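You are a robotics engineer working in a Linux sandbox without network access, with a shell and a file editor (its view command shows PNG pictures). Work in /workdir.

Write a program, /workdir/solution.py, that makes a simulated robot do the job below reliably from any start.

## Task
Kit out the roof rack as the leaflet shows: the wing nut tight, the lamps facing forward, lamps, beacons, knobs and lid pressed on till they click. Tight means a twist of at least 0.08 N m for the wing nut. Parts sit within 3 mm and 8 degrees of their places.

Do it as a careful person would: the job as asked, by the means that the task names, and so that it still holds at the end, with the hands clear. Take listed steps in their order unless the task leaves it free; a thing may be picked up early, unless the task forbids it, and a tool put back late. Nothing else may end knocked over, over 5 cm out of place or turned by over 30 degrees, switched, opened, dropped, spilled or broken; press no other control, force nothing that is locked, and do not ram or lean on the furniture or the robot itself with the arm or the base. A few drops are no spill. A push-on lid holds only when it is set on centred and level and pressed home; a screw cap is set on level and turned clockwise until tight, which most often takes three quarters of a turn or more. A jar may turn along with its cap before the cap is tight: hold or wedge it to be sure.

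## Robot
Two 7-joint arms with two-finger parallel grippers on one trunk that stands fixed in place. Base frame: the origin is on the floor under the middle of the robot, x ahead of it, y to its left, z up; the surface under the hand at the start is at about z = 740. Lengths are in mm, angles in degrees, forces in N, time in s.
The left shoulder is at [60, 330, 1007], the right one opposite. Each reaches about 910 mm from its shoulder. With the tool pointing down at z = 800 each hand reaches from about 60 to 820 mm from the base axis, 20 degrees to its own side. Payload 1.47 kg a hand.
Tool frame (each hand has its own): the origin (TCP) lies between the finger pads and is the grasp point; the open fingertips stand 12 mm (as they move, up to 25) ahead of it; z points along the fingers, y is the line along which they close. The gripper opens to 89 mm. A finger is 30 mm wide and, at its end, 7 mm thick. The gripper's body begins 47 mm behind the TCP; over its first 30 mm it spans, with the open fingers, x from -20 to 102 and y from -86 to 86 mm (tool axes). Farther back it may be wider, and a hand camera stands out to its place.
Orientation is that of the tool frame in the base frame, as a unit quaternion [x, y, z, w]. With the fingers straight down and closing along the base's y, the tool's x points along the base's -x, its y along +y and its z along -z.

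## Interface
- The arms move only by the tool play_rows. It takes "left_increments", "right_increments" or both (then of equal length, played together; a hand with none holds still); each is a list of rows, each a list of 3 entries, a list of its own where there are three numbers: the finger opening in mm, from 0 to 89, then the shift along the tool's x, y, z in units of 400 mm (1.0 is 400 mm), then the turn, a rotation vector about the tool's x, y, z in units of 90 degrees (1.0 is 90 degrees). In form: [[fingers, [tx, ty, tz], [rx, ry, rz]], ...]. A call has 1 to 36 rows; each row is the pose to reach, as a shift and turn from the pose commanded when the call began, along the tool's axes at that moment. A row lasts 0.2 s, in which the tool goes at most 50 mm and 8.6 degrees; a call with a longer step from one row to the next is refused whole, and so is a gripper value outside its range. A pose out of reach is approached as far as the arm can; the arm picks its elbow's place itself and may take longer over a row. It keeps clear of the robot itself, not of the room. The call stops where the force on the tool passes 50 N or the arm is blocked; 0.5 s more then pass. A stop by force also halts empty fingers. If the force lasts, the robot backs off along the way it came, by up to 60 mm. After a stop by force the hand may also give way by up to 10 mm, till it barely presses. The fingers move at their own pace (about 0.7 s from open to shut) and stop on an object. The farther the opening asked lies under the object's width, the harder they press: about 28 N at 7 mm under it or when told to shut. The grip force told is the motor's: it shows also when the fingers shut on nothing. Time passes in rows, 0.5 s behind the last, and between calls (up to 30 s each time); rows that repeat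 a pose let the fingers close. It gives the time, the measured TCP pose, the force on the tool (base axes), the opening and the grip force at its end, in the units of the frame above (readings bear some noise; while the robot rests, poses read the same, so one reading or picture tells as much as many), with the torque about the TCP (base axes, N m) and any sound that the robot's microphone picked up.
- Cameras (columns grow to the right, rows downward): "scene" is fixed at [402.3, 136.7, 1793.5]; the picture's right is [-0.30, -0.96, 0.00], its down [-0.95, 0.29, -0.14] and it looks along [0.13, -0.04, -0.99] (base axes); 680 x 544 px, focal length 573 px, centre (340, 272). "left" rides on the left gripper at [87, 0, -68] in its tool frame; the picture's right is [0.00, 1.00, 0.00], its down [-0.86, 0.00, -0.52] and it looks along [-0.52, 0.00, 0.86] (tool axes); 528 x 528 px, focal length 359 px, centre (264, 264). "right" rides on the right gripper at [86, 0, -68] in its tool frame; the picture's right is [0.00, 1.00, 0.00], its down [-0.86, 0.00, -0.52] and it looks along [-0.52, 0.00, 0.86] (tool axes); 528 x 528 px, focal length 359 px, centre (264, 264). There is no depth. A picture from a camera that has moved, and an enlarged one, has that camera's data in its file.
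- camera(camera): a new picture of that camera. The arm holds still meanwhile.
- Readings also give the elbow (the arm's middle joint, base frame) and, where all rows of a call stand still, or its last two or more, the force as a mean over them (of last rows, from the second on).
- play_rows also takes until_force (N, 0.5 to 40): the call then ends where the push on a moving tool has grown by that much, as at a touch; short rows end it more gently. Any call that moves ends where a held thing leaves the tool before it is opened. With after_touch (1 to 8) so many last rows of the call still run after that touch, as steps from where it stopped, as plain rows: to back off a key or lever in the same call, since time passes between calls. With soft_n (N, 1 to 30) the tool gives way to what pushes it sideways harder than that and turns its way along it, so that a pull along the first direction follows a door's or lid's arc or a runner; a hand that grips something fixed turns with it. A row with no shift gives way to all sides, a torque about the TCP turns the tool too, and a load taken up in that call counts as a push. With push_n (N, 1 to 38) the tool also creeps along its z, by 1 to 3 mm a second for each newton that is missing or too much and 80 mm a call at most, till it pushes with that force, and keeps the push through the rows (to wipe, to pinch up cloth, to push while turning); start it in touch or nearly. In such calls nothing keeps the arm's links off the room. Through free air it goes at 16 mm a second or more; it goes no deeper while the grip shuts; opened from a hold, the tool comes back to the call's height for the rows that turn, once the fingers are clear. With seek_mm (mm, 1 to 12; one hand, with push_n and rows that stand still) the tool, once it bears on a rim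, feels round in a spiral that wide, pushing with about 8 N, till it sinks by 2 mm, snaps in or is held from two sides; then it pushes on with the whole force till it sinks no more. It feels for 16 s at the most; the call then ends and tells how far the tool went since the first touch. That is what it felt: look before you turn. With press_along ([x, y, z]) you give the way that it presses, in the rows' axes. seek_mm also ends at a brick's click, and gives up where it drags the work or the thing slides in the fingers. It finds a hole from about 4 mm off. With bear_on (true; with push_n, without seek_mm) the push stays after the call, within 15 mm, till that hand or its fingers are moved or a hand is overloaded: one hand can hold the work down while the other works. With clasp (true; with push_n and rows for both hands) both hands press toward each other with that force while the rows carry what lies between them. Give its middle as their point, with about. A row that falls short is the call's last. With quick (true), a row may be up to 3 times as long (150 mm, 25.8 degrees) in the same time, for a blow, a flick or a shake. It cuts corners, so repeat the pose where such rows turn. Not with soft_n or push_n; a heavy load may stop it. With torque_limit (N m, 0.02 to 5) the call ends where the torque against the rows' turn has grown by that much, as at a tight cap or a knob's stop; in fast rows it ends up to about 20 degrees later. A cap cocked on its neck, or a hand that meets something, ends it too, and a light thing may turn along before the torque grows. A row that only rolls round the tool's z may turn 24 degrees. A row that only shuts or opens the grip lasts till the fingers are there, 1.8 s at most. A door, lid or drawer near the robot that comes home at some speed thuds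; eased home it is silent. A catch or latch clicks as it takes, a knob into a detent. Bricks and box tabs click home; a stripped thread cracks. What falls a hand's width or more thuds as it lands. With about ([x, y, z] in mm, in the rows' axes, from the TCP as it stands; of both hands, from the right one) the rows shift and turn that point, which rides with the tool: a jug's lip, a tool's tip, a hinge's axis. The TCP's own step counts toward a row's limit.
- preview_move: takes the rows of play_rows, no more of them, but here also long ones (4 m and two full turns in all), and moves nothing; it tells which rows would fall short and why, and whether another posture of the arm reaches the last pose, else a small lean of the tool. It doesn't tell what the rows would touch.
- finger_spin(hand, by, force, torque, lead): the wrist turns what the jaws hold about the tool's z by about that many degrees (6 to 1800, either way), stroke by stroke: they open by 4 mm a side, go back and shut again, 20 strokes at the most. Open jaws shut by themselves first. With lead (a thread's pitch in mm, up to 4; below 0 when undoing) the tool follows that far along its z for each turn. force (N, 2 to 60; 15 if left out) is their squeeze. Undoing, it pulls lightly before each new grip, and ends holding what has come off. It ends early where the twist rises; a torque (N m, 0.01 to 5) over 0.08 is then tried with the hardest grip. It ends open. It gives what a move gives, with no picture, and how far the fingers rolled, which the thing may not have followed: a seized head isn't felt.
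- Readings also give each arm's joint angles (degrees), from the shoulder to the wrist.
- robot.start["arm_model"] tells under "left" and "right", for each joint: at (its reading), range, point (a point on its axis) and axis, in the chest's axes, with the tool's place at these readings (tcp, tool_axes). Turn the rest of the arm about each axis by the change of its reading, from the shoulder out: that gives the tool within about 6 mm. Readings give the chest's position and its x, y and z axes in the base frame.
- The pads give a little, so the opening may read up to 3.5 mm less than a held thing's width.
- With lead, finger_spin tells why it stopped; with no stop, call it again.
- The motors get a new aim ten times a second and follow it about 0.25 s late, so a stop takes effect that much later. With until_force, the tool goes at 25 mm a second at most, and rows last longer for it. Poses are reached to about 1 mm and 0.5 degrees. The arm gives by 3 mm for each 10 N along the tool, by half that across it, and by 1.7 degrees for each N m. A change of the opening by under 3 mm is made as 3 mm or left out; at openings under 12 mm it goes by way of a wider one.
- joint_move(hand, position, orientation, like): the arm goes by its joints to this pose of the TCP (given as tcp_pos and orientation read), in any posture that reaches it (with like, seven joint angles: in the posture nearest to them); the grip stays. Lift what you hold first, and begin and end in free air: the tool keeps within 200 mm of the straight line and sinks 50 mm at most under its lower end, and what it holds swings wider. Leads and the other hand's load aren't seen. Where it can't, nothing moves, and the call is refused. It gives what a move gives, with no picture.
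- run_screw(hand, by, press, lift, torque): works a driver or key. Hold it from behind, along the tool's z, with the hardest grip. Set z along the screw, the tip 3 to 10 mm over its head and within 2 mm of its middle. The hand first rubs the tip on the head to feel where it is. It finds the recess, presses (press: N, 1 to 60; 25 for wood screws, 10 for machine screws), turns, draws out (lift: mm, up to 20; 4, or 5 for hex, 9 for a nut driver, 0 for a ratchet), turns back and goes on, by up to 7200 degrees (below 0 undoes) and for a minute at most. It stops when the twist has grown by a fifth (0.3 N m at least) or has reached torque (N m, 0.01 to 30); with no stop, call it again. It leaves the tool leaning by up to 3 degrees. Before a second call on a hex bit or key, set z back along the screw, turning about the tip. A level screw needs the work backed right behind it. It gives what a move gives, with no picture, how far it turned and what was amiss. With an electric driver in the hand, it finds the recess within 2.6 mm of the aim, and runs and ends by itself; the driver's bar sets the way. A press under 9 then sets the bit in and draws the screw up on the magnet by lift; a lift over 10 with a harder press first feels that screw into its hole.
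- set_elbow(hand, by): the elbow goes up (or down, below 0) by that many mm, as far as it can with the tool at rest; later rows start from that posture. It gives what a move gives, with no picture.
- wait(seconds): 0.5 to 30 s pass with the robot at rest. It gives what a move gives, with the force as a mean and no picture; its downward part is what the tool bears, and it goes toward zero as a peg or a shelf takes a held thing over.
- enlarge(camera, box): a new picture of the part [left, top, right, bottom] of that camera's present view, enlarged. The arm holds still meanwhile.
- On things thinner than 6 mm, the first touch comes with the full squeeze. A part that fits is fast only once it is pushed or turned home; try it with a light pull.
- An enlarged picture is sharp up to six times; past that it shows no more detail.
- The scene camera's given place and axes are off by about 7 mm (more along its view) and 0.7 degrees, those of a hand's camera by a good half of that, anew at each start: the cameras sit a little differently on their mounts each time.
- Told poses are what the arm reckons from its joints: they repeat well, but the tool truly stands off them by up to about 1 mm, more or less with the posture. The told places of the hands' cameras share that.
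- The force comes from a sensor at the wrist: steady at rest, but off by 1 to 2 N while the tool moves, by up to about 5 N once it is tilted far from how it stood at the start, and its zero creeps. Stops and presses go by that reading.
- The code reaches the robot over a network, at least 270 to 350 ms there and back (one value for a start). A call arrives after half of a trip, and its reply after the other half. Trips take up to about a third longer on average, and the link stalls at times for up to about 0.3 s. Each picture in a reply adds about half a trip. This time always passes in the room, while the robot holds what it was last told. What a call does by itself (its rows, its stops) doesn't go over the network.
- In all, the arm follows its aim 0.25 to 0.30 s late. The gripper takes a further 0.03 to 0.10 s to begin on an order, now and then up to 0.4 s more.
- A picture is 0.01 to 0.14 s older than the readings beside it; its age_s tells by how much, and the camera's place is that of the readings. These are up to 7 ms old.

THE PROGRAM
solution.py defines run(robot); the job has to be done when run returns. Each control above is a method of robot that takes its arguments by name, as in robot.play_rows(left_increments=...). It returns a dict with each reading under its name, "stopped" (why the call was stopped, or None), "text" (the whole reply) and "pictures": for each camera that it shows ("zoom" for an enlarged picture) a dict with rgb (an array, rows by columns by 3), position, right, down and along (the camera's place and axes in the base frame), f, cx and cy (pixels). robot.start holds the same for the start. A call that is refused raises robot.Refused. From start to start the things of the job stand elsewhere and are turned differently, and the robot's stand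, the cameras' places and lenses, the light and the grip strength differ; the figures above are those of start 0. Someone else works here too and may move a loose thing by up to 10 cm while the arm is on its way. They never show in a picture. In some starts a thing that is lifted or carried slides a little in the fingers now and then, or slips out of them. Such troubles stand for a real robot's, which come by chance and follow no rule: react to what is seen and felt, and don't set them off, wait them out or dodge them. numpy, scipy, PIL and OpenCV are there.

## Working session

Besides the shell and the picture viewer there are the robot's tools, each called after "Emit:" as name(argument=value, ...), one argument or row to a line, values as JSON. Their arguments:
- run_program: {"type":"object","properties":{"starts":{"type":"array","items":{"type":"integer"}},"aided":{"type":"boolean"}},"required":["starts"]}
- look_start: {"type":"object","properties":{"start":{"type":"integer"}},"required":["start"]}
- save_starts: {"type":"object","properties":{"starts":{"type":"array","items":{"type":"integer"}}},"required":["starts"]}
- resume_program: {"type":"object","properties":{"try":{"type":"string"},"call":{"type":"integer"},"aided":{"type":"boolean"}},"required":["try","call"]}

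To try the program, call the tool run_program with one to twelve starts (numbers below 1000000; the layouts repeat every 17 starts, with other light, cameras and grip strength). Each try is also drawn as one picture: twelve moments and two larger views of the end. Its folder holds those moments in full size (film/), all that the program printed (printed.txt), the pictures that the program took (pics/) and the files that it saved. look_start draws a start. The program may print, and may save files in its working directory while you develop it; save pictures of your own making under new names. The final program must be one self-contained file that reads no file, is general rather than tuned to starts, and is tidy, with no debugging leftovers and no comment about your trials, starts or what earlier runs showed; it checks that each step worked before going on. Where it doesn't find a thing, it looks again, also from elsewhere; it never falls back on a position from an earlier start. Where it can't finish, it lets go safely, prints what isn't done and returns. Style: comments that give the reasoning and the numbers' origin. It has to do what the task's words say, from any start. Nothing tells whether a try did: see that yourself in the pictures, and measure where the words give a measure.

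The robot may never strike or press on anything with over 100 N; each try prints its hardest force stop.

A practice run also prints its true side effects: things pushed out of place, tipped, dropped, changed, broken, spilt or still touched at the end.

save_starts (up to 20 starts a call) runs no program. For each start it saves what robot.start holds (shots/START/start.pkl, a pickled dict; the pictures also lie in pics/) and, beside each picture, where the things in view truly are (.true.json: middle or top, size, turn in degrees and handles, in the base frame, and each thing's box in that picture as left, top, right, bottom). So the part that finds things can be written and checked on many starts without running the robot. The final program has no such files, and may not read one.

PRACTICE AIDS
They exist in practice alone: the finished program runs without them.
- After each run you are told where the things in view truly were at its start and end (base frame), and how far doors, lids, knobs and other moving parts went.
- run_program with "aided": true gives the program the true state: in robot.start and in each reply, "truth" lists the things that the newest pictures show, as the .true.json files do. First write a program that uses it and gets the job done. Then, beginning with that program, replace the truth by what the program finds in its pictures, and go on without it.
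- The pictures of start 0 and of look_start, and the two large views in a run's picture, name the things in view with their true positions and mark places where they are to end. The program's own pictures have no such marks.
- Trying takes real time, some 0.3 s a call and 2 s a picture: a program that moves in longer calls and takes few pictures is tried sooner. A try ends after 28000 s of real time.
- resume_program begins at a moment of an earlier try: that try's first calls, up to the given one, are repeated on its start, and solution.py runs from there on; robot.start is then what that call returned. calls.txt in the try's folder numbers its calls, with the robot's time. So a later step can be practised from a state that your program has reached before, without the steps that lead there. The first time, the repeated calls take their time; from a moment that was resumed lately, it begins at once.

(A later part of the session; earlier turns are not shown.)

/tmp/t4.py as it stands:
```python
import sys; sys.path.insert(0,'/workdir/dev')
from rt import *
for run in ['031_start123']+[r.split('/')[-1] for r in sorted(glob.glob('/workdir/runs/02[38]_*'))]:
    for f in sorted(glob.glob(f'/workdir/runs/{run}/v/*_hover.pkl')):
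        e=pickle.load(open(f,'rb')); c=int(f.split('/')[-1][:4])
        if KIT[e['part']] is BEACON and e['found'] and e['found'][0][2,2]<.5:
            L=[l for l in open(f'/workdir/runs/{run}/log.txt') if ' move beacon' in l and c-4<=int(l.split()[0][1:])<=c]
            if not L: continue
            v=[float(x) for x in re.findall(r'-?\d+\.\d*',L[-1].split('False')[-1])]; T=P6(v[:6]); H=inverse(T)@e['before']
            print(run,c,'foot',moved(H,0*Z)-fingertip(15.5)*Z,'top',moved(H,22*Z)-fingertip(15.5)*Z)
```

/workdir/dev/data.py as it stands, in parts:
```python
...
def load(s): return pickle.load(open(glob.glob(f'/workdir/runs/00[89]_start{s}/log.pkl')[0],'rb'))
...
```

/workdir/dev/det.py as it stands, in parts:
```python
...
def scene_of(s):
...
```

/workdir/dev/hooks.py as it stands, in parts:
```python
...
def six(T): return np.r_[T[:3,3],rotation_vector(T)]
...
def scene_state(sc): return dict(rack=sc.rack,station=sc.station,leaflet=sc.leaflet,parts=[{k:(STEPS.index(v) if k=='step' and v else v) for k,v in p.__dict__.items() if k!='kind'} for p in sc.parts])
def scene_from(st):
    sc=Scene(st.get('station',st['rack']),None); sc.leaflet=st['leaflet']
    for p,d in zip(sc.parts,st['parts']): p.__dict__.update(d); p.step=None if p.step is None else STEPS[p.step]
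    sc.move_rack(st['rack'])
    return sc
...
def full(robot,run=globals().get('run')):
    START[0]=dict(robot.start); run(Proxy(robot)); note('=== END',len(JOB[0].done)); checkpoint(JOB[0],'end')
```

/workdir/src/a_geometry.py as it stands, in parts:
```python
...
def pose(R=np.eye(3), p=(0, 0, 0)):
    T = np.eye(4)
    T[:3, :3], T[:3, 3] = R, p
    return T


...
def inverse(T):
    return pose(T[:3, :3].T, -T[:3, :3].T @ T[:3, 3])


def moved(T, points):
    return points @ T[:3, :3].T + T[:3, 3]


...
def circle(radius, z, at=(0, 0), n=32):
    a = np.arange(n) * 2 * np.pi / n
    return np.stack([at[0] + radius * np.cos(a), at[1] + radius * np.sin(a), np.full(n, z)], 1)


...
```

```bash
cd /workdir; cat src/b_models.py; cat dev/rt.py dev/why2.py dev/t4.py dev/hooks.py
```

```text
# ---------------------------------------------------------------------------------------------
# The hand, in the tool frame. Sizes are measured from pictures of it.
# ---------------------------------------------------------------------------------------------

def fingertip(gap):
    """How far the fingertips stand ahead of the TCP: they swing on links 55 mm long."""
    return -29.9 + np.sqrt(55 ** 2 - (gap / 2 - 9) ** 2)


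def finger_poses(gap):
    return [shift(0, side * gap / 2, fingertip(gap)) @ turn(Z, 90 - 90 * side) for side in (1, -1)]


def slab(width, top, tip, radius, ys):
    return np.vstack([rounded(width, tip - top, radius, y, (0, (top + tip) / 2))[:, [0, 2, 1]] for y in ys])


# Pad, plate and rib of one finger, from the middle of the pad's lower edge.
FINGER = Shape([slab(29.2, -38, -1.3, 2.7, (0.1, 2.1)), slab(31.8, -42, 0, 4, (2.1, 7)),
                slab(15.6, -45, -8.8, 4.6, (7, 14))], spacing=1)
FINGER.drop(FINGER.points[:, 2] < -30)

# The hand camera as the robot tells it: picture's right, down and along, and its place.
MOUNT = shift(86.5, 0, -68) @ turn(Y, -31.16) @ turn(Z, 90)


def jaw_pieces(gap):
    """Both fingers and the links that carry them, as plain blocks."""
    half, tip = gap / 2, fingertip(gap)
    pivots = [(20, -76), (35, -91), (half + 11, tip - 46), (half + 26, tip - 61)]
    links = np.array([(x, y + 8 * np.cos(a), z + 8 * np.sin(a)) for x in (-19, 19) for y, z in pivots
                      for a in np.arange(8) * np.pi / 4])
    jaw = [box((-15, 15), (half, half + 7), (tip - 42, tip)),
           box((-8, 8), (half + 7, half + 14), (tip - 45, tip - 8)), links]
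    return jaw + [piece * [1, -1, 1] for piece in jaw]


# The gripper's body and flange, the box on its back, the camera and its bracket.
BODY_PIECES = [np.vstack([box((-22, 22), (-52, 52), [-47]), box((-38, 38), (-53, 53), (-150, -185))]),
               box((-57, -30), (-18, 18), (-119, -82)),
               moved(shift(92, 0, -83) @ turn(Y, -31), box((-14, 14), (-14, 14), (-14, 14))),
               box((30, 100), (-14, 14), (-125, -90))]


# ---------------------------------------------------------------------------------------------
# The rack and what stands fixed round it, measured from pictures. The rack's frame lies in the
# middle of its deck: x from the lamp bar to the beacon posts, y to the left of that.
# ---------------------------------------------------------------------------------------------

TABLE, BOARD, BAR = -30, -21, 13


def pin(at, radius, foot, top):
    return lathe([(radius, foot), (radius, top - 0.7), (radius - 0.7, top)], at, 16)


def frame(at, length, width, height):
    """Four walls, 2.9 mm thick, round a hollow."""
    (x, y), a, b = at, length / 2, width / 2
    return ([box((x - a - 2.9, x + a + 2.9), (y + s * b, y + s * (b + 2.9)), (0, height)) for s in (1, -1)]
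            + [box((x + s * a, x + s * (a + 2.9)), (y - b, y + b), (0, height)) for s in (1, -1)])


def rail(start, end):
    section = moved(swing(Z, np.subtract(end, start)), circle(2.2, 0, n=16))
    return np.vstack([section + start, section + end])


STUD, COOLER_FRAME, BIG_RING, SMALL_RING = (58, 27), (-32, 42), (-32, -18), (-32, -58)
LADDER_PINS, POSTS = [(17, -52), (89, -52)], [(118, 68), (118, -68)]
CAN_FRAMES, LAMP_PINS = [(-86, y) for y in (50, 0, -50)], [(-128, y) for y in (57, 19, -19, -57)]

RACK = Shape([pin(STUD, 2.9, 0, 41), box((-134.8, -121.3), (-81.7, 81.7), (0, BAR)),
              lathe([(17.5, 0), (17.5, 9)], BIG_RING), lathe([(10.9, 0), (10.9, 9)], SMALL_RING),
              rail((-120, 82, 11.3), (124, 82, 11.3)), rail((-120, -82, 11.3), (124, -82, 11.3)),
              rail((129.2, -72, 11.3), (129.2, 72, 11.3))]
             + [box((x - 5.9, x + 5.9), (y - 11.9, y + 11.9), (0, 7)) for x, y in LADDER_PINS]
             + [pin(at, 2.45, 7, 27) for at in LADDER_PINS]
             + [lathe([(6.8, 0), (6.8, 13)], at) for at in POSTS] + [pin(at, 2.3, 13, 19.3) for at in POSTS]
             + [pin(at, 2.45, BAR, 20) for at in LAMP_PINS]
             + frame(COOLER_FRAME, 37.1, 55.2, 6.2)
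             + [wall for at in CAN_FRAMES for wall in frame(at, 18.15, 36.25, 7)],
             [(circle(15, 9, BIG_RING), Z), (circle(8.4, 9, SMALL_RING), Z)], spacing=2.5)

# The deck, the ladders' two trestles and the five spare pins in the board.
DECK = box((-135, 133), (-85, 85), (BOARD, 0))
FIXTURES = ([box((x - 3.4, x + 3.4), (187, 303), (BOARD, BOARD + 10)) for x in (-45.3, -89)]
            + [pin(at, 2.5, BOARD, BOARD + 9) for at in
               [(-122, -130), (-122, -182), (-122, -232), (-122, -283), (120, 150)]])
BOARD_X, BOARD_Y, TABLE_FRONT, TABLE_SIDE = (-171.5, 157.5), (-304.5, 304.5), -211, 333

# The things on the next tables are not looked at, so the hands keep out of these blocks.
NEXT_DOOR = [box(xs, (side * 415, side * 630), (TABLE, TABLE + height))
             for side in (1, -1) for xs, height in (((-200, 400), 45), ((150, 400), 320))]

# The leaflet on its foot, from the middle of its lower edge. It leans back by 25 to 33 degrees
# and is 420 mm wide; this block holds all of that.
LEAFLET = np.array([(x, y, z) for y in (-222, 222) for x, z in ((-3, 0), (140, 315), (200, 315), (200, 0))], float)


# ---------------------------------------------------------------------------------------------
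# The loose parts, measured from pictures. Each stands on z = 0 as it will on the rack.
# ---------------------------------------------------------------------------------------------

# A hold: the direction that the fingers close along, the part's width there, the patch that the
# pads bear on (ranges of x, y and z, midway between them), and whether it is firm enough for mounting.
Hold = collections.namedtuple('Hold', 'closing width xs ys zs firm', defaults=[True])
NIL = (0, 0)


class Kind:
    """A kind of part.

    pieces: (colour, corners), the colour that marks the part first; 'pale' is for small grey or
    white pieces, which show poorly in the shade. fold: in how many turns about its z it looks
    the same, 0 for any. rests: which of its directions can point up when it lies still.
    rock: by how many degrees it may lean when it is let go and still fall on its foot, about
    half its tipping angle. rolls: whether it can lie on any side."""

    def __init__(self, name, pieces, fold, rests, holds, rock=0, rolls=False, outlines=()):
        self.name, self.fold, self.rests, self.holds, self.rock, self.rolls = name, fold, rests, holds, rock, rolls
        self.colours = [colour for colour, _ in pieces]
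        self.shape = Shape([corners for _, corners in pieces], outlines, spacing=1.0)
        self.height = self.shape.corners[:, 2].max()

    def rest_near(self, up):
        rests = self.rests + [rest * [-1, -1, 1] for rest in self.rests if self.fold == 2]
        return min(rests + [unit(up * [1, 1, 0] + 1e-6 * X)] * self.rolls, key=lambda rest: angle_between(rest, up))


def block(length, width, foot, top, radius, steps):
    """A block with all its edges rounded, in so many steps."""
    a = np.linspace(0, np.pi / 2, steps + 1)
    return np.vstack([rounded(length - 2 * inset, width - 2 * inset, max(2.6 - inset, 0.2), z)
                      for inset, rise in radius * (1 - np.stack([np.cos(a), np.sin(a)], 1))
                      for z in (foot + rise, top - rise)])


def jerry_can(colour):
    handles = np.array([(x, y, z) for x, z in ((-16, 40), (-13.6, 46.7), (3.1, 46.7), (5.3, 40)) for y in (-6, 6)])
    can = Kind(colour + ' can', [(colour, block(35, 17, 0, 40.2, 2.4, 2)), (colour, handles),
                                 ('pale', lathe([(4.1, 40.2), (4.1, 45.7)], (11.4, 0), 16))],
               1, [Z, Y, -Y, X, -X],
               [Hold(Y, 17, (-14, 14), NIL, (3, 37)), Hold(X, 35, NIL, (-6, 6), (3, 37)),
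                Hold(Z, 46.7, (-12, 2), (-5, 5), (23.4, 23.4), False)], rock=8)
    # The three thin handles have no outline that a block could match.
    can.shape.drop((can.shape.points[:, 2] > 40.1) & (can.shape.points[:, 0] < 6))
    return can


def lamp_head(profile):
    return moved(shift(0, 0, 21) @ turn(Y, 90), lathe(profile))


WING = np.array([(x, y, z) for x, z in ((5.8, 2.3), (14.9, 6.9), (15.9, 15.7), (9.2, 15.7), (5.1, 8.5))
                 for y in (-2, 2)])

WHEEL = Kind('wheel', [('black', lathe([(43, 0), (43, 30)], n=48)), ('pale', lathe([(24.6, 29), (24.6, 30.2)], n=48))],
             0, [Z], [Hold(Y, 84, NIL, NIL, (2, 29))], outlines=[(circle(r, 30.3), Z) for r in (7.2, 3.3)])
NUT = Kind('wing nut', [('yellow', lathe([(7, 0), (7, 8.3)])), ('yellow', WING), ('yellow', WING * [-1, 1, 1])],
           2, [Z, Y, -Z, np.array([0, 0.853, -0.521])],
           [Hold(Y, 14, NIL, NIL, (1, 8.2)), Hold(X, 31.8, NIL, (-2, 2), (7.5, 15.7), False),
            Hold(Z, 15.7, (-13, 13), (-2, 2), (7.9, 7.9), False)], rock=22,
           outlines=[(circle(4.1, 0), -Z), (circle(3.3, 8.3), Z)])
LADDER = Kind('sand ladder', [('orange', box((-52, 52), (-14.8, 14.8), (0, 6)))],
              2, [Z], [Hold(Y, 30, (-12, 12), NIL, (0.5, 6))], outlines=[(circle(3.3, 6, (x, 0), 16), Z) for x in (-36, 36)])
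KNOB = Kind('knob', [('black', lathe([(6.8, 0), (7, 0.7), (7, 11.3), (6.2, 12.1)]))],
            0, [Z, -Z, X], [Hold(Y, 14, NIL, NIL, (0.5, 11.3)), Hold(Z, 12.1, (-5, 5), (-5, 5), (6, 6), False)],
            rock=25, rolls=True, outlines=[(circle(3.6, 0), -Z)])
BEACON = Kind('beacon', [('orange', lathe([(7.5, 9), (7.5, 17), (6, 21), (2.5, 22)])), ('black', lathe([(8, 0), (8, 9)]))],
              0, [Z, X], [Hold(Y, 15.5, NIL, NIL, (1, 17)), Hold(Z, 22, (-2, 2), (-2, 2), (11, 11), False)],
              rock=18, rolls=True)
COOLER = Kind('cooler', [('teal', np.vstack([rounded(54, 36, 4, z) for z in (1, 26)]))],
              2, [Z, -Z, X, Y], [Hold(Y, 36, (-22, 22), NIL, (3, 26)), Hold(X, 54, NIL, (-13, 13), (3, 26))], rock=15,
              outlines=[(rounded(47.8, 29.8, 0.3, 26), Z)])
LID = Kind('lid', [('white', block(54.9, 37.1, 4, 11.3, 1.3, 4)), ('white', box((-23.5, 23.5), (-14.5, 14.5), (0, 4)))],
           2, [Z, -Z], [Hold(Y, 37, (-22, 22), NIL, (5, 10.5)), Hold(X, 55, NIL, (-13, 13), (5, 10.5))])
EXTINGUISHER = Kind('extinguisher', [('red', lathe([(7.6, 25.3), (7.6, 31.5), (2.7, 38)])),
                                     ('red', lathe([(7.6, 0.5), (7.6, 14.3)])),
                                     ('pale', lathe([(7.6, 14.3), (7.6, 25.3)])),
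                                     ('pale', lathe([(2.6, 38), (2.6, 42.8)], n=16)),
                                     ('black', box((-3, 7), (-1.5, 1.5), (42.8, 45.2)))],
                    1, [Z, X, -X, Y, -Y],
                    [Hold(turn(Z, yaw)[:3, 0], 15, NIL, NIL, (2, 31)) for yaw in range(0, 180, 15)], rock=7, rolls=True)
BOTTLE = Kind('gas bottle', [('yellow', lathe([(14, 0.5), (14, 30.7), (11, 37.5), (7, 40)])),
                             ('yellow', lathe([(8, 40), (8, 47)]))],
              0, [Z, X], [Hold(Y, 27.5, NIL, NIL, (2, 30)), Hold(Z, 46.5, (-6, 6), (-6, 6), (23.7, 23.7), False)],
              rock=14, rolls=True, outlines=[(circle(5.4, 47), Z)])
CANS = [jerry_can(colour) for colour in ('red', 'green', 'blue')]
# The lamp's lens looks along its -x.
LAMP = Kind('lamp', [('black', lamp_head([(11, -6), (10, 4), (5, 8)])), ('black', lathe([(6, 0), (6, 10.1)])),
                     ('pale', lamp_head([(9.9, -6), (9.9, -6.5), (9.4, -7), (0.5, -8)]))],
            1, [X, Z, -X, Y, -Y],
            [Hold(X, 16, NIL, (-4, 4), (17, 25)), Hold(Y, 21.5, (-6, 4), NIL, (21, 21), False),
             Hold(Z, 32, (-6, 4), NIL, (16, 16), False)], rock=6, outlines=[(circle(3.5, 0), -Z)])
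LAMP.shape.drop(LAMP.shape.points[:, 0] < -7.05)

# What the kit holds, the big and plainly coloured things first: that is the order of searching.
KIT = ([WHEEL, COOLER, LID, LADDER, LADDER] + CANS
       + [BOTTLE, EXTINGUISHER, BEACON, BEACON, NUT] + [LAMP] * 4 + [KNOB] * 2)
from rv import *
class R: pass
def job_of(run,name):
    r=R(); r.Refused=Exception; st=load_cp(run,name); r.start=st['start']
    return begin(r,f'/workdir/runs/{run}/cp_{name}.pkl')
def P6(v): return pose(Rotation.from_rotvec(v[3:],degrees=True).as_matrix(),v[:3])
if __name__=='__main__':
    job=job_of('022_start4','365'); arm=job.arms[0]; room=Room(job.scene)
    a=P6([517,119.3,810.7,-146.85,-76.09,-32.56]); b=raised(P6([786.39,35.01,817.24,170.5,-24.93,37.8]),18.3)
    for T in a,b:
        j,ok,_=arm.chain.solve(T[None]); print(np.degrees(j).round(),ok,arm.chain.strain(T[None],room))
    arm.tool=a; arm.joints=arm.chain.solve(a[None])[0][0]; arm.gap=15.9
    path,j=arm.route(b,room); print(path is None)
    print(np.degrees(arm.chain.low),np.degrees(arm.chain.high))
    end,reached,_=arm.chain.solve(b[None]); share=np.linspace(0,1,41)[:,None]; blend=arm.joints+share*(end-arm.joints)
    points=np.vstack([p[::3] for p in hand_points(16,89)]); line=a[:3,3]+share*(b[:3,3]-a[:3,3]); ease=arm.chain.shoulder*[1,.6,1]+[420,0,-60]
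    for bow in 0,.3,.6,1:
        path=poses(arm.chain.forward(blend)[0][:,:3,:3],line+bow*np.sin(np.pi*share)*(ease-line)); path[0],path[-1]=a,b
        lift=(15-room.headroom(room.roomy,path,points)).clip(0); print(lift.round()); lift=ndimage.maximum_filter1d(lift,5)
        height=path[:,2,3]+lift
        path[:,2,3]=np.minimum(np.maximum.accumulate(height),np.maximum.accumulate(height[::-1])[::-1])
        joints,fine,_=arm.chain.solve(path,blend); print(bow,fine*1,np.abs(np.diff(joints,axis=0)).max(1).round(1))
from rt import *
def picture(sc,room,mid,span=260):
    g=np.arange(-span,span,1.); P=np.stack(np.broadcast_arrays(mid[0]-g[:,None],mid[1]-g[None],0.),-1)
    h=room.tight.at(P)-sc.table
    return cv2.applyColorMap((np.sqrt(h.clip(0,320)/320)*255).astype('u1'),cv2.COLORMAP_VIRIDIS)
def why(job,p):
    sc,arms=job.scene,job.arms; pl=Planner(sc,arms,p,True); room=pl.room
    tools=p.pose@pl.grips; lean=angle_between(tools[:,0,:3,2],-Z); sl=np.abs(tools[:,0,2,1])
    j=np.nonzero((lean<72)&(sl<.53))[0]; out=[]
    for w in sorted(set(pl.widths[j])):
        jj=j[pl.widths[j]==w]; a_,k_=np.nonzero(np.isfinite(pl.prices[jj])); T=tools[jj[a_],k_]
        if not len(T): continue
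        f,r=hand_points(w,w+7,6); hf=room.headroom(room.tight,T,f)-1; hr=room.headroom(room.roomy,T,r)-room.margin; hb=room.headroom(room.tight,backed_off(T,14),f)-1
        free=(hf>0)&(hr>0)&(hb>0); T=T[free]
        if not len(T): print('w',w,'no free'); continue
        for arm in arms:
            q,ok,pts=arm.chain.solve(T); st=arm.chain.strain(T,room)
            links=np.stack([pts[:,6],pts[:,5],(pts[:,5]+pts[:,3])/2],1); lk=(links[...,2]-70>room.wide.at(links)).all(1)
            print('w',w,arm.side,'free',len(T),'leans',np.unique(angle_between(T[:,:3,2],-Z).round()).tolist()[:12],'reached',ok.sum(),'links ok',(ok&lk).sum(),'fine',np.isfinite(st).sum())
            if ok.any(): print('    ',np.unique(np.degrees(q[ok][:,3:]).round(-1),axis=0)[:6].tolist())
    return room
if __name__=='__main__':
    job=job_of('036_start130','486'); sc=job.scene; p=[q for q in sc.parts if q.kind is BEACON and q.place is None][0]
    print(moved(inverse(sc.station),p.middle),moved(inverse(sc.station),sc.leaflet[0]).round()[[0,4]])
    room=why(job,p); cv2.imwrite('/workdir/view/a.png',picture(sc,room,p.middle))
    job=job_of('036_start132','280'); sc=job.scene; p=[q for q in sc.parts if q.kind is LADDER and q.place is None][0]
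    pl=Planner(sc,job.arms,p); goal=sc.rack@place_of(STEPS[3]); starts,goals=alike(p.kind,p.pose),alike(p.kind,goal)
    tk=pl.table(starts,PICK_PLAY); mo=pl.mounting(goals); print(np.isfinite(tk).sum((1,2,3)),np.isfinite(mo).sum((1,2,3)),np.isfinite(tk.min(1)+pl.prices+mo.min(1)).sum((1,2)))
    for a,g,j,k in np.argwhere(np.isfinite(mo))[:12]: print(a,g,j,k,six(goals[g]@pl.grips[j,k]),mo[a,g,j,k],pl.prices[j,k])
    print([(q.kind.name,moved(inverse(sc.rack),q.middle).round().tolist()) for q in sc.others(p) if np.linalg.norm(q.middle-goal[:3,3])<130])
from rt import *
job=job_of('036_start130','486'); sc=job.scene; p=[q for q in sc.parts if q.kind is BEACON and q.place is None][0]
pl=Planner(sc,job.arms,p,True); room=pl.room; arm=job.arms[0]
for yaw in range(0,360,30):
    s=pl.shove(turn(Z,yaw)[:3,0],30); print(yaw,s and (round(s[0],1),s[1].side,six(s[2]).round()))
fingers,rest=hand_points(0,0,6); length=30
alone = Relief(room.tight.centre, np.full_like(room.tight.heights, sc.table)).add(p.pieces()).widened(3)
steps=np.arange(-p.kind.shape.radius - 25, length + 3, 3)
for wy in 150,180:
  way=turn(Z,wy)[:3,0]
  for lean in 15,28,38,50:
    row=[]
    for yaw in range(0,360,30):
        R = turn(np.cross(p.middle - arm.chain.shoulder, Z), lean) @ turn(Z, yaw) @ DOWN
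        low = lowest(moved(R, fingers), 2)
        tools = poses(R[:3, :3], [*p.middle[:2], sc.table + 2] - low + steps[:, None] * way)
        depth = -room.headroom(alone, tools, fingers)
        first = max(np.argmax(depth > 0) - 1, 0); sweep = slice(first, first + length // 3 + 3)
        lf,lr=np.max(1.5 - room.headroom(room.tight, tools[sweep], fingers)),np.max(room.margin - room.headroom(room.roomy, tools[sweep], rest))
        st=arm.chain.strain(raised(tools[sweep][[0,-1]],0),room).max()
        row.append(f'{lf:.0f}/{lr:.0f}/{st:.0f}')
    print(wy,lean,' '.join(row))
# dev hooks, exec'd into the solution's namespace by solution.py
import pickle, sys, os, time, re
np.set_printoptions(precision=2,suppress=True,linewidth=200)
LOGF=None; CALLS=[0]; NV=[0]; T0=time.time(); NOW=[0]
def six(T): return np.r_[T[:3,3],rotation_vector(T)]
def tidy(x):
    return round(float(x),2) if isinstance(x,(float,np.floating)) else type(x)(map(tidy,x)) if type(x) in (tuple,list) else x
def note(*a):
    global LOGF
    if LOGF is None: LOGF=open('log.txt','a',buffering=1)
    print(f'#{CALLS[0]} t{NOW[0]:.0f} r{time.time()-T0:.0f}/{time.process_time():.0f}',*map(tidy,a),file=LOGF)
def trace(arm,reply):
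    NOW[0]=reply['t']
    extra=[l for l in reply['text'].split('\n') if l and not re.match(r"\s*(left_|right_|chest|t: |left joints|right joints|stopped)",l)]
    note('   .',arm.side[0],arm.tool[:3,3].round(1),'tilt',(arm.tool[:2,2]*57.3).round(1),'gap',arm.gap,reply[arm.side+'_gripper_force'],*(['J',np.degrees(arm.joints).round().astype(int)] if VERBOSE else []),'F',arm.force,'M',np.round(arm.torque,3).tolist(),(reply['stopped'] or '').split('; the commanded')[0],' / '.join(extra)[:400])
def keep(arm,view,picture):
    NV[0]+=1; view.n=NV[0]; view.call=CALLS[0]
    os.makedirs('v',exist_ok=True)
    meta={k:v for k,v in picture.items() if k!='rgb'}
    pickle.dump(dict(meta=meta,png=cv2.imencode('.png',picture['rgb'])[1],gap=arm.gap,side=arm.side,mount=arm.lens.mount,grey=arm.lens.grey,offset=arm.lens.offset,truth=TRUTH[0],load=arm.load and (JOB[0].scene.parts.index(arm.load[0]),*arm.load[1:]),state=JOB[0].scene and scene_state(JOB[0].scene)),open(f'v/{CALLS[0]:04d}.pkl','wb'))
TRUTH=[None]; VERBOSE=False
def overlay(view,items,gamma=.6):
    im=(255*(view.rgb[...,::-1]/255.)**gamma).astype('u1').copy()
    for shape,T,c in items:
        C=inverse(view.pose)@T
        for u,v in view.project(moved(C,shape.points[shape.showing(inverse(C)[:3,3])]))-.5:
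            if abs(u)<5000 and abs(v)<5000: cv2.circle(im,(int(u*16),int(v*16)),24,c,-1,cv2.LINE_AA,4)
    return im
def show(tag,part,views,found,before=None):
    os.makedirs('o',exist_ok=True); sh=part.kind.shape
    d=''
    if found is not None and before is not None:
        ax=pose(views[0].tool[:3,:3] if tag=='held' else np.eye(3),moved(before,sh.middle)); d=six(inverse(ax)@found.pose@inverse(before)@ax)
    tr=''
    if found is not None and TRUTH[0]:
        t=min(TRUTH[0],key=lambda t:np.linalg.norm(moved(found.pose,sh.middle)-t.get('centre',[0,0,0]))); tr=(t['name'],(moved(found.pose,sh.middle)-t['centre']).round(1).tolist(),t.get('tilt'),t.get('yaw'))
    note(tag,part.kind.name,[v.call for v in views],'none' if found is None else f'{moved(found.pose,sh.middle)} tilt {angle_between(found.pose[:3,2],Z):.1f} yaw {np.degrees(np.arctan2(found.pose[1,0],found.pose[0,0])):.0f} c{found.colour:.2f} e{found.edges:.2f}',d,tr)
    for v in views:
        im=cv2.resize(overlay(v,([(sh,before,(0,0,255))] if before is not None else [])+([(sh,found.pose,(0,255,0))] if found is not None else [])),(352,352),interpolation=cv2.INTER_AREA)
        cv2.putText(im,f'{v.call} {tag}',(4,16),0,.55,(255,255,0),2); cv2.imwrite(f'o/{v.call:04d}_{tag}.jpg',im)
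    sc=JOB[0].scene if JOB[0] else None
    if sc: pickle.dump(dict(tag=tag,part=sc.parts.index(part),views=[v.call for v in views],before=before,found=found and tuple(found),state=scene_state(sc)),open(f'v/{CALLS[0]:04d}_{tag}.pkl','wb'))
JOB=[None]
def scene_state(sc): return dict(rack=sc.rack,station=sc.station,leaflet=sc.leaflet,parts=[{k:(STEPS.index(v) if k=='step' and v else v) for k,v in p.__dict__.items() if k!='kind'} for p in sc.parts])
def scene_from(st):
    sc=Scene(st.get('station',st['rack']),None); sc.leaflet=st['leaflet']
    for p,d in zip(sc.parts,st['parts']): p.__dict__.update(d); p.step=None if p.step is None else STEPS[p.step]
    sc.move_rack(st['rack'])
    return sc
class Proxy:
    def __init__(s,r): s._r=r; s.start=r.start; s.Refused=r.Refused
    def __getattr__(s,n):
        f=getattr(s._r,n)
        def g(**k):
            CALLS[0]+=1
            r=f(**k)
            if r.get('truth'): TRUTH[0]=r['truth']
            return r
        return g
def checkpoint(job,name=None):
    sc=job.scene; name=name or str(CALLS[0])
    if not os.path.exists('cp_start.pkl'): pickle.dump(START[0],open('cp_start.pkl','wb'))
    st=dict(calls=CALLS[0],done={STEPS.index(k):sc.parts.index(p) for k,p in job.done.items()},scene=scene_state(sc),working=job.arms.index(job.eyes.working),
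        arms=[dict({k:v for k,v in a.__dict__.items() if k not in('robot','chain','lens','load','heard')},mount=a.lens.mount,grey=a.lens.grey,offset=a.lens.offset,load=a.load and (sc.parts.index(a.load[0]),*a.load[1:])) for a in job.arms])
    pickle.dump(st,open(f'cp_{name}.pkl','wb'))
START=[None]
def begin(robot,cp=None):
    r=Proxy(robot)
    if cp is None:
        START[0]={k:v for k,v in robot.start.items()}; job=Job(r)
    else:
        st=pickle.load(open(cp,'rb')); st['start']=st.get('start') or pickle.load(open(os.path.dirname(cp)+'/cp_start.pkl','rb')); CALLS[0]=st['calls']; r.start=START[0]=st['start']; job=Job(r)
        job.eyes.scene=scene_from(st['scene']); job.eyes.working=job.arms[st['working']]; job.done={STEPS[k]:job.scene.parts[p] for k,p in st.get('done',{}).items()}
        for a,d in zip(job.arms,st['arms']):
            a.lens.mount,a.lens.grey,a.lens.offset,l=d.pop('mount'),d.pop('grey'),d.pop('offset',np.zeros(3)),d.pop('load'); a.__dict__.update(d); a.load=l and Load(job.scene.parts[l[0]],*l[1:])
        for k,p in job.done.items(): p.step=k
    JOB[0]=job
    return job
def troubled(t):
    import traceback
    note('TROUBLE',t if isinstance(t,Stuck) else 'CRASH '+traceback.format_exc())
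def steps(job,ks):
    for k in ks: note('=== STEP',k,STEPS[k].kind.name); job.do(STEPS[k])
    checkpoint(job)
def full(robot,run=globals().get('run')):
    START[0]=dict(robot.start); run(Proxy(robot)); note('=== END',len(JOB[0].done)); checkpoint(JOB[0],'end')
```

```bash
cd /workdir; cat dev/plan.py | head -80; cat dev/rv.py | head -40; ls shots | head -50; ls /tmp/det*.pkl 2>/dev/null | head; nproc; free -g; ls runs
```

```text
from det import *
class R: pass
def setup(s):
    V,T,o,sc=scene_of(s)
    for p,P in zip(sc.parts,pickle.load(open(f'/tmp/det{s}.pkl','rb'))): p.pose=P
    r=R(); r.start=pickle.load(open(f'/workdir/shots/{s%17}/start.pkl','rb'))
    return sc,[Arm(r,h) for h in('left','right')]
def land(sc,p,T):
    kind=p.kind; rest=kind.rest_near(T[2,:3]); sh=angle_between(rest,T[2,:3])
    P=about(moved(T,kind.shape.middle),swing(T[:3,:3]@rest,Z))@T; p.pose=shift(0,0,sc.ground.at(moved(P,kind.shape.middle))-moved(P,kind.shape.corners)[:,2].min())@P
    return f" {'up' if rest[2]==1 else 'lay'}{sh:.0f}]"
def simulate(sc,arms,k,p,verbose=True):
    step=STEPS[k]; kind=step.kind; goal=sc.rack@place_of(step); t0=time.time(); first=p.pose
    out=f'{k} {kind.name} {moved(inverse(sc.station),p.middle)[:2].round()} t{angle_between(p.pose[:3,2],Z):.0f}:'; n=0; worst=0
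    for n in range(1,7):
        try: m,fin=Planner(sc,arms,p,[]).plan(goal)
        except Cornered:
            pl=Planner(sc,arms,p,[],True); m=pl.shift_aside(); sh=None if m and m.price<26 else pl.best_shove(); worst=99
            if sh and (not m or sh[0]<m.price):
                way=(sh[3]-sh[2])[:3,3]; out+=f' [shove {sh[0]:.0f}'+land(sc,p,shift(way-6*unit(way))@p.pose)
            elif m: out+=f' [pinch {m.price:.0f}'+land(sc,p,m.end)
            else: out+=' STUCK'; break
            continue
        except Stuck as e: out+=' STUCK '+str(e); worst=999; break
        a,b=m.start@m.grip,m.end@m.grip; worst=max(worst,m.price)
        out+=f' [{m.arm.side[0]} {m.price:.0f} w{m.width:.0f} {angle_between(a[:3,2],-Z):.0f}>{angle_between(b[:3,2],-Z):.0f}'
        if fin: out+=']'; break
        out+=land(sc,p,m.end)
    p.pose=goal; p.place=place_of(step)
    return out+f' {time.time()-t0:.0f}s',n,worst
if __name__=='__main__':
  for s in map(int,sys.argv[1:]):
    sc,arms=setup(s); print('==',s,s%17,sc.rack[:2,3]); N=0; t1=time.time()
    for k,step in enumerate(STEPS):
        p=sorted([p for p in sc.parts if p.kind is step.kind and p.place is None],key=lambda p:0 if p.pose is None else -p.middle[0])[0]
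        if p.pose is None: print(k,'missing'); p.place=place_of(step); p.pose=sc.rack@p.place; continue
        pickle.dump(([(q.pose,q.place) for q in sc.parts],sc.parts.index(p)),open(f'/tmp/case{s}_{k}.pkl','wb'))
        out,n,worst=simulate(sc,arms,k,p); N+=n
        if worst>58 or n>3: print(out,flush=True)
    print('moves',N,round(time.time()-t1),'s',flush=True)
import sys,glob,pickle
exec(open('/workdir/dev/sol.py').read()); exec(open('/workdir/dev/hooks.py').read())
def note(*a): print(*a)
def view_of(run,call,cp=None):
    d=pickle.load(open(f'/workdir/runs/{run}/v/{call:04d}.pkl','rb')); lens=Lens(); lens.mount,lens.grey,lens.offset=d['mount'],d['grey'],d.get('offset',np.zeros(3))
    if cp: a=cp['arms'][d['side']=='right']; lens.mount,lens.grey=a['mount'],a['grey']; lens.offset=a.get('offset',np.zeros(3))
    v=View(dict(d['meta'],rgb=cv2.imdecode(d['png'],1)),lens,d['gap']); v.call=call; v.side=d['side']; v.truth=d['truth']; v.d=d; return v
def calls(run): return sorted(int(f[-8:-4]) for f in glob.glob(f'/workdir/runs/{run}/v/????.pkl'))
def load_cp(run,name):
    st=pickle.load(open(f'/workdir/runs/{run}/cp_{name}.pkl','rb')); st['start']=st.get('start') or pickle.load(open(f'/workdir/runs/{run}/cp_start.pkl','rb')); return st
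def trace(*a): pass
def event(run,call):
    f=glob.glob(f'/workdir/runs/{run}/v/{call:04d}_*.pkl')[0]; e=pickle.load(open(f,'rb')); sc=scene_from(e['state'])
    return e,sc,sc.parts[e['part']],[view_of(run,c) for c in e['views']]
def sheet(ims,cols,out='/workdir/view/a.png'):
    ims=list(ims)
    while len(ims)%cols: ims.append(np.zeros_like(ims[0]))
    cv2.imwrite(out,np.vstack([np.hstack(ims[i:i+cols]) for i in range(0,len(ims),cols)]))
PAL=dict(red=(0,0,255),orange=(0,128,255),yellow=(0,255,255),green=(0,255,0),teal=(200,200,0),blue=(255,0,0),black=(255,0,255),white=(255,255,255))
def classmap(sc,v):
    S=sc.colours(v); im=(v.rgb.mean(2,keepdims=True)*.5+np.zeros(3))
    for n,c in PAL.items():
        a=np.nan_to_num(S[n]).clip(0)[...,None]; im=im*(1-a)+a*np.array(c)
    im[np.isnan(S['black'])]*=[1,.6,.3]
    return im.astype('u1')

def refit(run,call):
    """repeats a logged fit with the present code; returns tag, found, overlay pictures"""
    e,sc,part,V=event(run,call); tag=e['tag']
    if tag=='look':
        spot=part.middle; f=Finder(sc,part,V,spot,least=0).best(part.pose); before=part.pose
    elif tag=='hover':
        before=e['before']; f=Finder(sc,part,V,moved(before,part.kind.shape.middle),least=0).confirm(before)
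    else:
        before=e['before']; v=V[0]; l=v.d['load']; v.load=Load(part,*l[1:])
        f=Finder(sc,part,V,moved(before,part.kind.shape.middle),least=0).in_hand(v.tool,inverse(v.tool)@before,-v.load.taken[2,:3])
    sh=part.kind.shape; tr=''
    if f is not None and V[-1].truth:
        t=min(V[-1].truth,key=lambda t:np.linalg.norm(moved(f.pose,sh.middle)-t.get('centre',[0,0,0]))); tr=(t['name'][-8:],(moved(f.pose,sh.middle)-t['centre']).round(1).tolist(),t.get('tilt'),t.get('yaw'))
    old=e['found']
0
1
10
11
12
13
14
15
16
2
3
4
5
6
7
8
9
/tmp/det102.pkl
/tmp/det103.pkl
/tmp/det104.pkl
/tmp/det105.pkl
/tmp/det106.pkl
/tmp/det107.pkl
/tmp/det108.pkl
/tmp/det109.pkl
/tmp/det110.pkl
/tmp/det111.pkl
2
               total        used        free      shared  buff/cache   available
Mem:               3           0           3           0           0           3
Swap:              0           0           0
002_start0
003_start0
004_start0
005_start0
005_start17
006_start0
007_start0
007_start17
008_start102
008_start103
008_start104
008_start105
008_start106
008_start107
008_start108
008_start109
008_start110
009_start111
009_start112
009_start113
009_start114
009_start115
009_start116
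009_start117
009_start118
010_start0
011_start0
012_start0
012_start1
012_start2
012_start4
013_start0
014_start0
015_start0
016_start0
017_start0
017_start1
017_start2
017_start4
018_start0
019_start0
019_start1
019_start2
019_start3
020_start0
021_start0
022_start11
022_start12
022_start3
022_start4
023_start120
023_start121
023_start124
023_start125
024_start125
025_start125
026_start125
027_start125
028_start119
028_start122
028_start123
028_start126
029_start123
030_start123
031_start123
032_start123
033_start123
034_start123
035_start127
035_start128
035_start129
035_start140
036_start130
036_start131
036_start132
036_start133
```

```bash
cd /workdir; cat src/h_eyes.py; sed -n 1,62p src/f_arm.py
```

```text
# ---------------------------------------------------------------------------------------------
# Looking: the survey of the table, and close looks at single parts.
# ---------------------------------------------------------------------------------------------

def aimed(R, spot, distance):
    """The tool pose, turned as R, at which the camera looks at a spot from that far."""
    return shift(spot - moved(R @ MOUNT, distance * Z)) @ R


class Eyes:
    """Moves the cameras about and keeps the scene up to date."""

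    def __init__(self, robot):
        self.arms = [Arm(robot, side) for side in ('left', 'right')]
        self.scene, self.working = None, None

    def park(self, arm):
        """Out to its own side, where the other arm never comes."""
        aside = pose((turn(Z, 180) @ DOWN)[:3, :3], arm.chain.shoulder * [1, 1.55, 1] + [210, 0, 40])
        if np.linalg.norm(arm.tool[:3, 3] - aside[:3, 3]) > 30:
            arm.travel(aside, Room(self.scene))

    def stand_clear(self):
        for arm in self.arms if self.scene else []:
            with contextlib.suppress(Stuck):
                self.park(arm)

    def travel(self, arm, goal, opening=None):
        if arm is not self.working:
            self.park(self.arms[arm is self.arms[0]])
            self.working = arm
        arm.travel(goal, Room(self.scene), opening)

    def find_station(self):
        """Finds the rack roughly, from where the hands are or else from higher up and farther out."""
        views = [view for arm in self.arms for view in self.sweep_table(arm)] if self.scene else []
        for step in None, (-40, 0, 60), (60, 60, 0), (60, -120, 0):
            for arm in self.arms:
                if step:
                    arm.move(shift(step) @ arm.tool, 40)
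                views.append(arm.picture())
            # The task gives the table's height as about 740.
            rack = find_rack(views, 740)
            if rack is not None:
                self.scene = Scene(rack, find_leaflet(views, rack))
                return
        raise Stuck('the rack is nowhere to be seen')

    def sweep(self, arm, spots, yaw=180):
        """Whole pictures from 330 mm over these spots of the board, given in the station's frame."""
        views, room = [], Room(self.scene)
        for x, y in spots:
            spot = moved(self.scene.station, np.array([x, y, BOARD]))
            # Straight down if the arm can, else more and more on a slant.
            R = turn(Z, yaw) @ DOWN @ turn(Y, 31.16)
            away = np.cross(spot - arm.chain.shoulder, Z)
            goals = np.array([aimed(turn(away, lean) @ R, spot, 330) for lean in (0, -12, 12, -24, 24, 36, 48)])
            fine = np.isfinite(arm.chain.strain(goals, room) + room.crowding(goals, 89, 89))
            if fine.any():
                self.travel(arm, goals[fine.argmax()], 89)
                views.append(arm.picture())
        return views

    def sweep_table(self, arm, yaw=180):
        side = np.sign(arm.chain.shoulder[1])
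        return self.sweep(arm, [(x, side * y) for x, y in ((-130, 260), (120, 260), (120, 70), (-130, 70))], yaw)

    def go_and_see(self, spot, distance, part=None, seen_from=(), arms=None):
        """Brings a camera to where it has a clear view of a spot, from another side than before."""
        room, options = Room(self.scene), []
        hiding = self.scene.relief(part)
        for arm in arms or self.arms:
            away = np.cross(spot - arm.chain.shoulder, Z)
            goals = np.array([aimed(turn(away, lean) @ turn(Z, yaw) @ DOWN, spot, distance)
                              for lean in (0, 15, 30, 45) for yaw in range(0, 360, 20)])
            rays = -(goals @ MOUNT)[:, :3, 2]
            line = spot + np.arange(12, 90, 3.)[:, None, None] * rays
            price = arm.chain.strain(goals, room) + room.crowding(goals, 89, 89)
            price += 15 * (line[..., 2] < hiding.at(line) + 4).any(0) + np.abs(angle_between(rays, Z) - 35) / 4
            price += np.degrees(np.abs(arm.chain.solve(goals)[0] - arm.joints).max(1)) / 40 + 4 * (arm is not self.working)
            for view in seen_from:
                price += (55 - angle_between(rays, view.pose[:3, 3] - spot)).clip(0) / 2
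            options.append((price.min(), arm, goals[price.argmin()]))
        price, arm, goal = min(options, key=lambda option: option[0])
        if not np.isfinite(price):
            raise Stuck('no camera can be brought to a place that has to be seen')
        self.travel(arm, goal, 89)
        return arm

    def feel_height(self, arm, rack):
        """Touches the lamp bar between its pins with shut fingers. Returns the deck's height as
        the arm reckons it, and a picture of the fingers half shut."""
        turns = np.array([rack @ shift(LAMP_PINS[0][0], 0, BAR + fingertip(0)) @ turn(Z, yaw) @ DOWN for yaw in (0, 180)])
        touch = turns[arm.chain.strain(turns, Room(self.scene)).argmin()]
        self.travel(arm, shift(0, 0, 45) @ touch, 20)
        fingers = arm.picture()
        arm.move(shift(0, 0, 12) @ touch, 8, 0)
        if not arm.move(shift(0, 0, -7) @ touch, 1, until_force=3):
            raise Stuck('the lamp bar was not felt where it was seen')
        height = arm.tool[2, 3] - fingertip(arm.gap) - BAR
        arm.move(shift(0, 0, 45) @ touch, 10)
        return height, fingers

    def calibrate(self, arm, views):
        """Finds where the camera sits on this hand. Returns the rack's pose as this arm reckons
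        it, and three more pictures of the rack from the sides."""
        arm.lens.mount = find_fingers(views[-2:])
        rack, sides = self.scene.rack, []
        for _ in range(3):
            self.go_and_see(moved(rack, np.array([-30, 0, 0])), 270, seen_from=sides or views[-1:], arms=[arm])
            sides.append(arm.picture())
        rack = fit_rack(sides, [view.behind_jaws for view in sides], rack, [9, 9, 6, 0.2, 0.2, 2], (12, 3, 1.5), True)[0]
        arm.lens.mount, rack, _ = calibrate(views[-2:], sides + views[-2:], rack, 6)
        rack[2, 3], fingers = self.feel_height(arm, rack)
        arm.lens.mount, rack, share = calibrate(views[-2:] + [fingers], sides + views[-2:], rack, 0.3)
        note('calibrated', arm.side, share, six(rack), six(inverse(MOUNT) @ arm.lens.mount))  # DEV
        if share < 0.35:
            raise Stuck(f'the rack does not fit the pictures of the {arm.side} camera')
        arm.lens.grey = deck_colour(sides + views[-2:], rack)
        return rack, sides

    def survey(self):
        """Calibrates both cameras and looks for all parts."""
        self.find_station()
        views, racks = [], []
        for arm in self.arms:
            own = self.sweep_table(arm)
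            rack, sides = self.calibrate(arm, own)
            views, racks = views + own + sides, racks + [rack]
        rack = level_pose(np.mean(racks, 0))
        for arm, own in zip(self.arms, racks):
            arm.lens.offset = (rack - own)[:3, 3]
            arm.tool = shift(arm.lens.offset) @ arm.tool
        self.scene = Scene(rack, find_leaflet(views, rack))
        doubts = {part: self.scene.search(part, views) for part in self.scene.parts}
        note('survey', [(p.kind.name, f and round(float(f.colour), 2)) for p, f in doubts.items()])  # DEV
        for part, found in doubts.items():
            if found is None or found.colour < SURE:
                with contextlib.suppress(Stuck):
                    self.locate(part, views)

    def glance(self, arm, but=None):
        """Takes a whole picture and marks what it no longer shows in its place. Returns the rack's
        pose as the arm reckons it in this posture. That holds only for the piece in view: the rails
        have edges 3 mm apart, and one corner of the rack says little about the others."""
        scene, view = self.scene, arm.picture()
        veils, spread = [scene.veil(view)], np.array([1.2, 1.2, 0.6, 0.1, 0.1, 0.3])
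        rack, found, sought = fit_rack([view], veils, scene.rack, spread, (1.8, 1.2, 0.7))
        note('glance', view.call, six(inverse(scene.rack) @ rack), found / max(sought, 1), sought)  # DEV
        # A rack that has kept its place shows about half of its edges or more.
        if sought > 100 and found < 0.48 * sought:
            wide = fit_rack([view], veils, scene.rack, spread * [5, 5, 1, 1, 1, 6], (10, 3, 1.2, 0.7), True)
            note('  wide', six(inverse(scene.rack) @ wide[0]), wide[1] / max(wide[2], 1), wide[2])  # DEV
            if wide[1] > 1.25 * found:
                (rack, found, sought), scene.rack_doubted = wide, True
        if sought > 500 and found < 0.4 * sought:
            arm.chain.shunned.append(arm.tool)
            raise Stuck('the rack is no longer where it was')
        for part in scene.others(None):
            if part.place is None and part is not but:
                colour, seen = Finder(scene, part, [view], part.middle).agreement(part.pose)
                if seen > 0.7 and colour < part.faint - 0.1:
                    note('gone', part.kind.name, part.middle, colour)  # DEV
                    part.doubted, part.faint = True, colour
        return rack if found > 0.4 * sought else scene.rack

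    def look_at_rack(self):
        """Fits the whole rack in two pictures from high up, starting from its last pose and from
        its grey outline. Returns the pictures."""
        scene, last, views = self.scene, self.scene.rack, []
        for _ in range(2):
            views.append(self.go_and_see(last[:3, 3], 330, seen_from=views).picture(moved(last, DECK), 30))
        fits = []
        for guess, reach in (last, 2), (last, 12), (find_rack(views, scene.table), 12):
            if guess is not None:
                scene.move_rack(guess)
                veils = [scene.veil(view) for view in views]
                fits.append(fit_rack(views, veils, guess, [9, 9, 0.6, 0.1, 0.1, 3], (reach, 2.5, 1.2, 0.7), reach > 2))
        rack = max(fits, key=lambda fit: fit[1])[0]
        note('rack again', six(inverse(last) @ rack), [round(fit[1] / fit[2], 2) for fit in fits])  # DEV
        scene.move_rack(level_pose(rack, scene.station[2, 3]))
        scene.rack_doubted = False
        return views

    def look_at(self, part):
        """Takes close looks at a part from two sides. Returns whether it is there."""
        spot, radius, views = part.middle, part.kind.shape.radius, []
        for _ in range(2):
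            arm = self.go_and_see(spot, 170 + radius, part, views)
            if not views:
                self.glance(arm, part)
            views.append(arm.picture(spot[None], radius + 14))
        found = Finder(self.scene, part, views, spot, least=0).best(part.pose)
        show('look', part, views, found)  # DEV
        part.pose, part.doubted = found.pose if credit(found) > LIKELY else None, False
        if part.pose is None or np.linalg.norm(part.middle - spot) > 4:
            part.faint = -0.1
        return part.pose is not None

    def locate(self, part, views=()):
        """Finds out just how a part lies. If it is not where it was, looks round that place, then
        all over the table, then all over it again from the other side."""
        if part.pose is not None:
            part.left_at = part.middle
            if self.look_at(part):
                return
        last = part.left_at

        def nearby():
            if last is None:
                return []
            arm = self.go_and_see(last, 330, part)
            first = arm.picture()
            return [first, self.go_and_see(last, 330, part, [first]).picture()]

        for look in (lambda: views, nearby, lambda: [v for arm in self.arms for v in self.sweep_table(arm)],
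                     lambda: [v for arm in self.arms for v in self.sweep_table(arm, 90) + self.sweep_table(arm, 270)]):
            pictures, wrong = look(), []
            while pictures and len(wrong) < 3 and self.scene.search(part, pictures, wrong):
                wrong.append(part.middle)
                if self.look_at(part):
                    return
        raise Lost(f'the {part.kind.name} is nowhere to be seen')


# ---------------------------------------------------------------------------------------------
# The arms: what they can reach, what they would touch, and how they are moved.
# ---------------------------------------------------------------------------------------------

class Stuck(Exception):
    """A step cannot go on as planned."""


class Cornered(Stuck):
    """No hand can get at a part, or at its place."""


class Lost(Stuck):
    """A part is nowhere to be seen."""


class Chain:
    """The joints of one arm, from the model that the robot tells. Angles in radians."""

    def __init__(self, model, chest):
        self.rest = np.radians(model['at'])
        self.low, self.high = np.radians(model['range']).T
        self.low[3] = np.radians(26)    # the elbow is straight at 23 degrees and must not fold over
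        self.axes = unit(np.array(model['axis']) @ chest[:3, :3].T)
        self.points = moved(chest, np.array(model['point']))
        self.tool = chest @ pose(Rotation.from_matrix(np.array(model['tool_axes']).T).as_matrix(), model['tcp'])
        self.shoulder = self.points[0]
        self.ease = self.shoulder * [1, 0.6, 1] + [420, 0, -40]    # where the hand has most freedom
        self.shunned = []                                          # tool poses at which something went wrong

    def forward(self, joints):
        """For rows of joint angles: the tool's pose, and a point on each axis and its direction."""
        n = len(joints)
        R, p = np.tile(np.eye(3), (n, 1, 1)), np.zeros((n, 3))
        points, axes = np.empty((2, n, 7, 3))
        sin, cos = np.sin(joints - self.rest), np.cos(joints - self.rest)
        for j, (point, axis) in enumerate(zip(self.points, self.axes)):
            points[:, j], axes[:, j], K = R @ point + p, R @ axis, np.cross(np.eye(3), axis)
            R = R @ (np.eye(3) + sin[:, j, None, None] * K + (1 - cos[:, j, None, None]) * (K @ K))
            p = points[:, j] - R @ point
        return poses(R, p) @ self.tool, points, axes

    def solve(self, goals, seed=None, rounds=24):
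        """Joint angles for tool poses, by damped least squares. Like the robot, it keeps the elbow
        up and 20 degrees to the outside.
        Returns them, whether each pose is reached, and the points on the axes."""
        joints = np.array(np.broadcast_to(np.radians([0, 30, 0, 90, 0, 60, 0]) if seed is None else seed, (len(goals), 7)))
        if seed is None:
            x, y, _ = (goals[:, :3, 3] - self.shoulder).T
            joints[:, 0] = self.axes[0, 2] * np.arctan2(y, x)
        # The last joint takes up the roll first, lest the whole arm be swung round for it.
        T, _, axes = self.forward(joints)
        left = T[:, :3, :3].transpose(0, 2, 1) @ goals[:, :3, :3]
        roll = np.arctan2(left[:, 1, 0] - left[:, 0, 1], left[:, 0, 0] + left[:, 1, 1])
        joints[:, 6] += np.sign(axes[0, 6] @ T[0, :3, 2]) * roll
        for k in range(rounds + 1):
            T, points, axes = self.forward(joints)
            off = Rotation.from_matrix(goals[:, :3, :3] @ T[:, :3, :3].transpose(0, 2, 1)).as_rotvec()
            miss = np.hstack([(goals[:, :3, 3] - T[:, :3, 3]) / 300, off])
            if k == rounds:
```

```bash
cd /workdir/dev; export OMP_NUM_THREADS=1 OPENBLAS_NUM_THREADS=1; ls /tmp/det*.pkl | wc -l; sed -n 1,30p det.py; cat > dist.py <<'E'
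from det import *
out={}
for s in range(102,119):
    V,T,o,sc=scene_of(s)
    for p,P in zip(sc.parts,pickle.load(open(f'/tmp/det{s}.pkl','rb'))): p.pose=P
    out[s%17]=scene_state(sc)
    print(s%17,six(sc.station).round(1)[[0,1,2,5]], moved(inverse(sc.station),sc.leaflet[0]).round()[[0,4]][:,:2].ravel() if sc.leaflet else None)
pickle.dump(out,open('/workdir/dev/layouts.pkl','wb'))
im=np.full((700,1000,3),255,'u1')
col={'wheel':(0,0,0),'cooler':(160,160,0),'lid':(180,180,180),'sand ladder':(0,128,255),'red can':(0,0,255),'green can':(0,200,0),'blue can':(255,0,0),'gas bottle':(0,220,220),'extinguisher':(120,0,200),'beacon':(100,180,255),'wing nut':(0,120,120),'lamp':(255,0,255),'knob':(80,80,80)}
def px(p): return int(500-p[1]*1.3),int(400-p[0]*1.3)
cv2.rectangle(im,px((-171,-304)),px((157,304)),(0,0,0)); cv2.rectangle(im,px((-135,-85)),px((133,85)),(0,0,0))
for k,st in out.items():
    sc=scene_from(st)
    for p in sc.parts:
        if p.pose is not None:
            m=moved(inverse(sc.station),p.middle); cv2.circle(im,px(m),5,col[p.kind.name],-1 if p.pose[2,2]>.9 else 1)
            if abs(m[1])>300 or m[0]>157 or m[0]<-171: print(k,p.kind.name,m.round())
cv2.imwrite('/workdir/view/a.png',im)
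E
python dist.py
```

```text
17
from data import *
NAMES={'wheel':'spare wheel','cooler':'model cooler','lid':'cooler lid','sand ladder':'sand ladder','gas bottle':'model gas bottle','extinguisher':'model fire extinguisher','beacon':'beacon','wing nut':'wing nut','lamp':'spot lamp','knob':'ladder knob'}
def scene_of(s):
    V,T,o=views(s)
    for h in('left','right'):
        vs=[v for v in V if v.h==h]; c=[]
        for v in vs:
            P=moved(v.rack,box(np.arange(5,105,5),np.arange(-30,70,5),[0])); uv=v.pixels(P); ok=(uv>2).all(1)&(uv<526).all(1)&~v.behind_jaws(moved(inverse(v.pose),P))
            c.append(v.smooth[uv[ok,1].astype(int),uv[ok,0].astype(int)])
        vs[0].lens.grey=np.median(np.vstack(c),0)
    rack=o@shift(0,0.5,-0.4)
    return V,T,o,Scene(rack,find_leaflet(V,rack))
if __name__=='__main__':
  for s in map(int,sys.argv[1:]):
    t0=time.time(); V,T,o,sc=scene_of(s)
    r=find_rack(V,740); print(s,'rack',six(inverse(o)@r),'leaflet',moved(inverse(o),sc.leaflet[0])[[0,4]].mean(0))
    out=[]
    for p in sc.parts:
        LOG.clear(); ok=sc.search(p,V); cs=','.join('%.2f'%f.colour for n,f in LOG)
        if not ok: out.append(f'{p.kind.name} MISSING {cs}'); continue
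        c=[x for x in T if x['name']==NAMES.get(p.kind.name,'model jerry can')]
        x=min(c,key=lambda x:np.linalg.norm(p.middle-x['centre'])) if c else None
        q=max(f.colour for n,f in LOG)
        d=np.linalg.norm(p.middle-x['centre']) if x else 999
        tilt=angle_between(p.pose[:3,2],Z)
        bad=(d>5 or abs(tilt-x['tilt'])>15) if x else True
        if d>20 and p.kind in(LAMP,): bad=False
        if bad or q<.5 or (len(LOG)>1 and p.kind not in (LAMP,KNOB,BEACON)): out.append(f"{p.kind.name} d{d:.1f} tilt {tilt:.0f}/{x['tilt'] if x else ''} q{cs}")
    print('  ',round(time.time()-t0),'s',' | '.join(out),flush=True)
    pickle.dump([p.pose for p in sc.parts],open(f'/tmp/det{s}.pkl','wb'))Traceback (most recent call last):
  File "/workdir/dev/dist.py", line 6, in <module>
    out[s%17]=scene_state(sc)
              ^^^^^^^^^^^
NameError: name 'scene_state' is not defined
```

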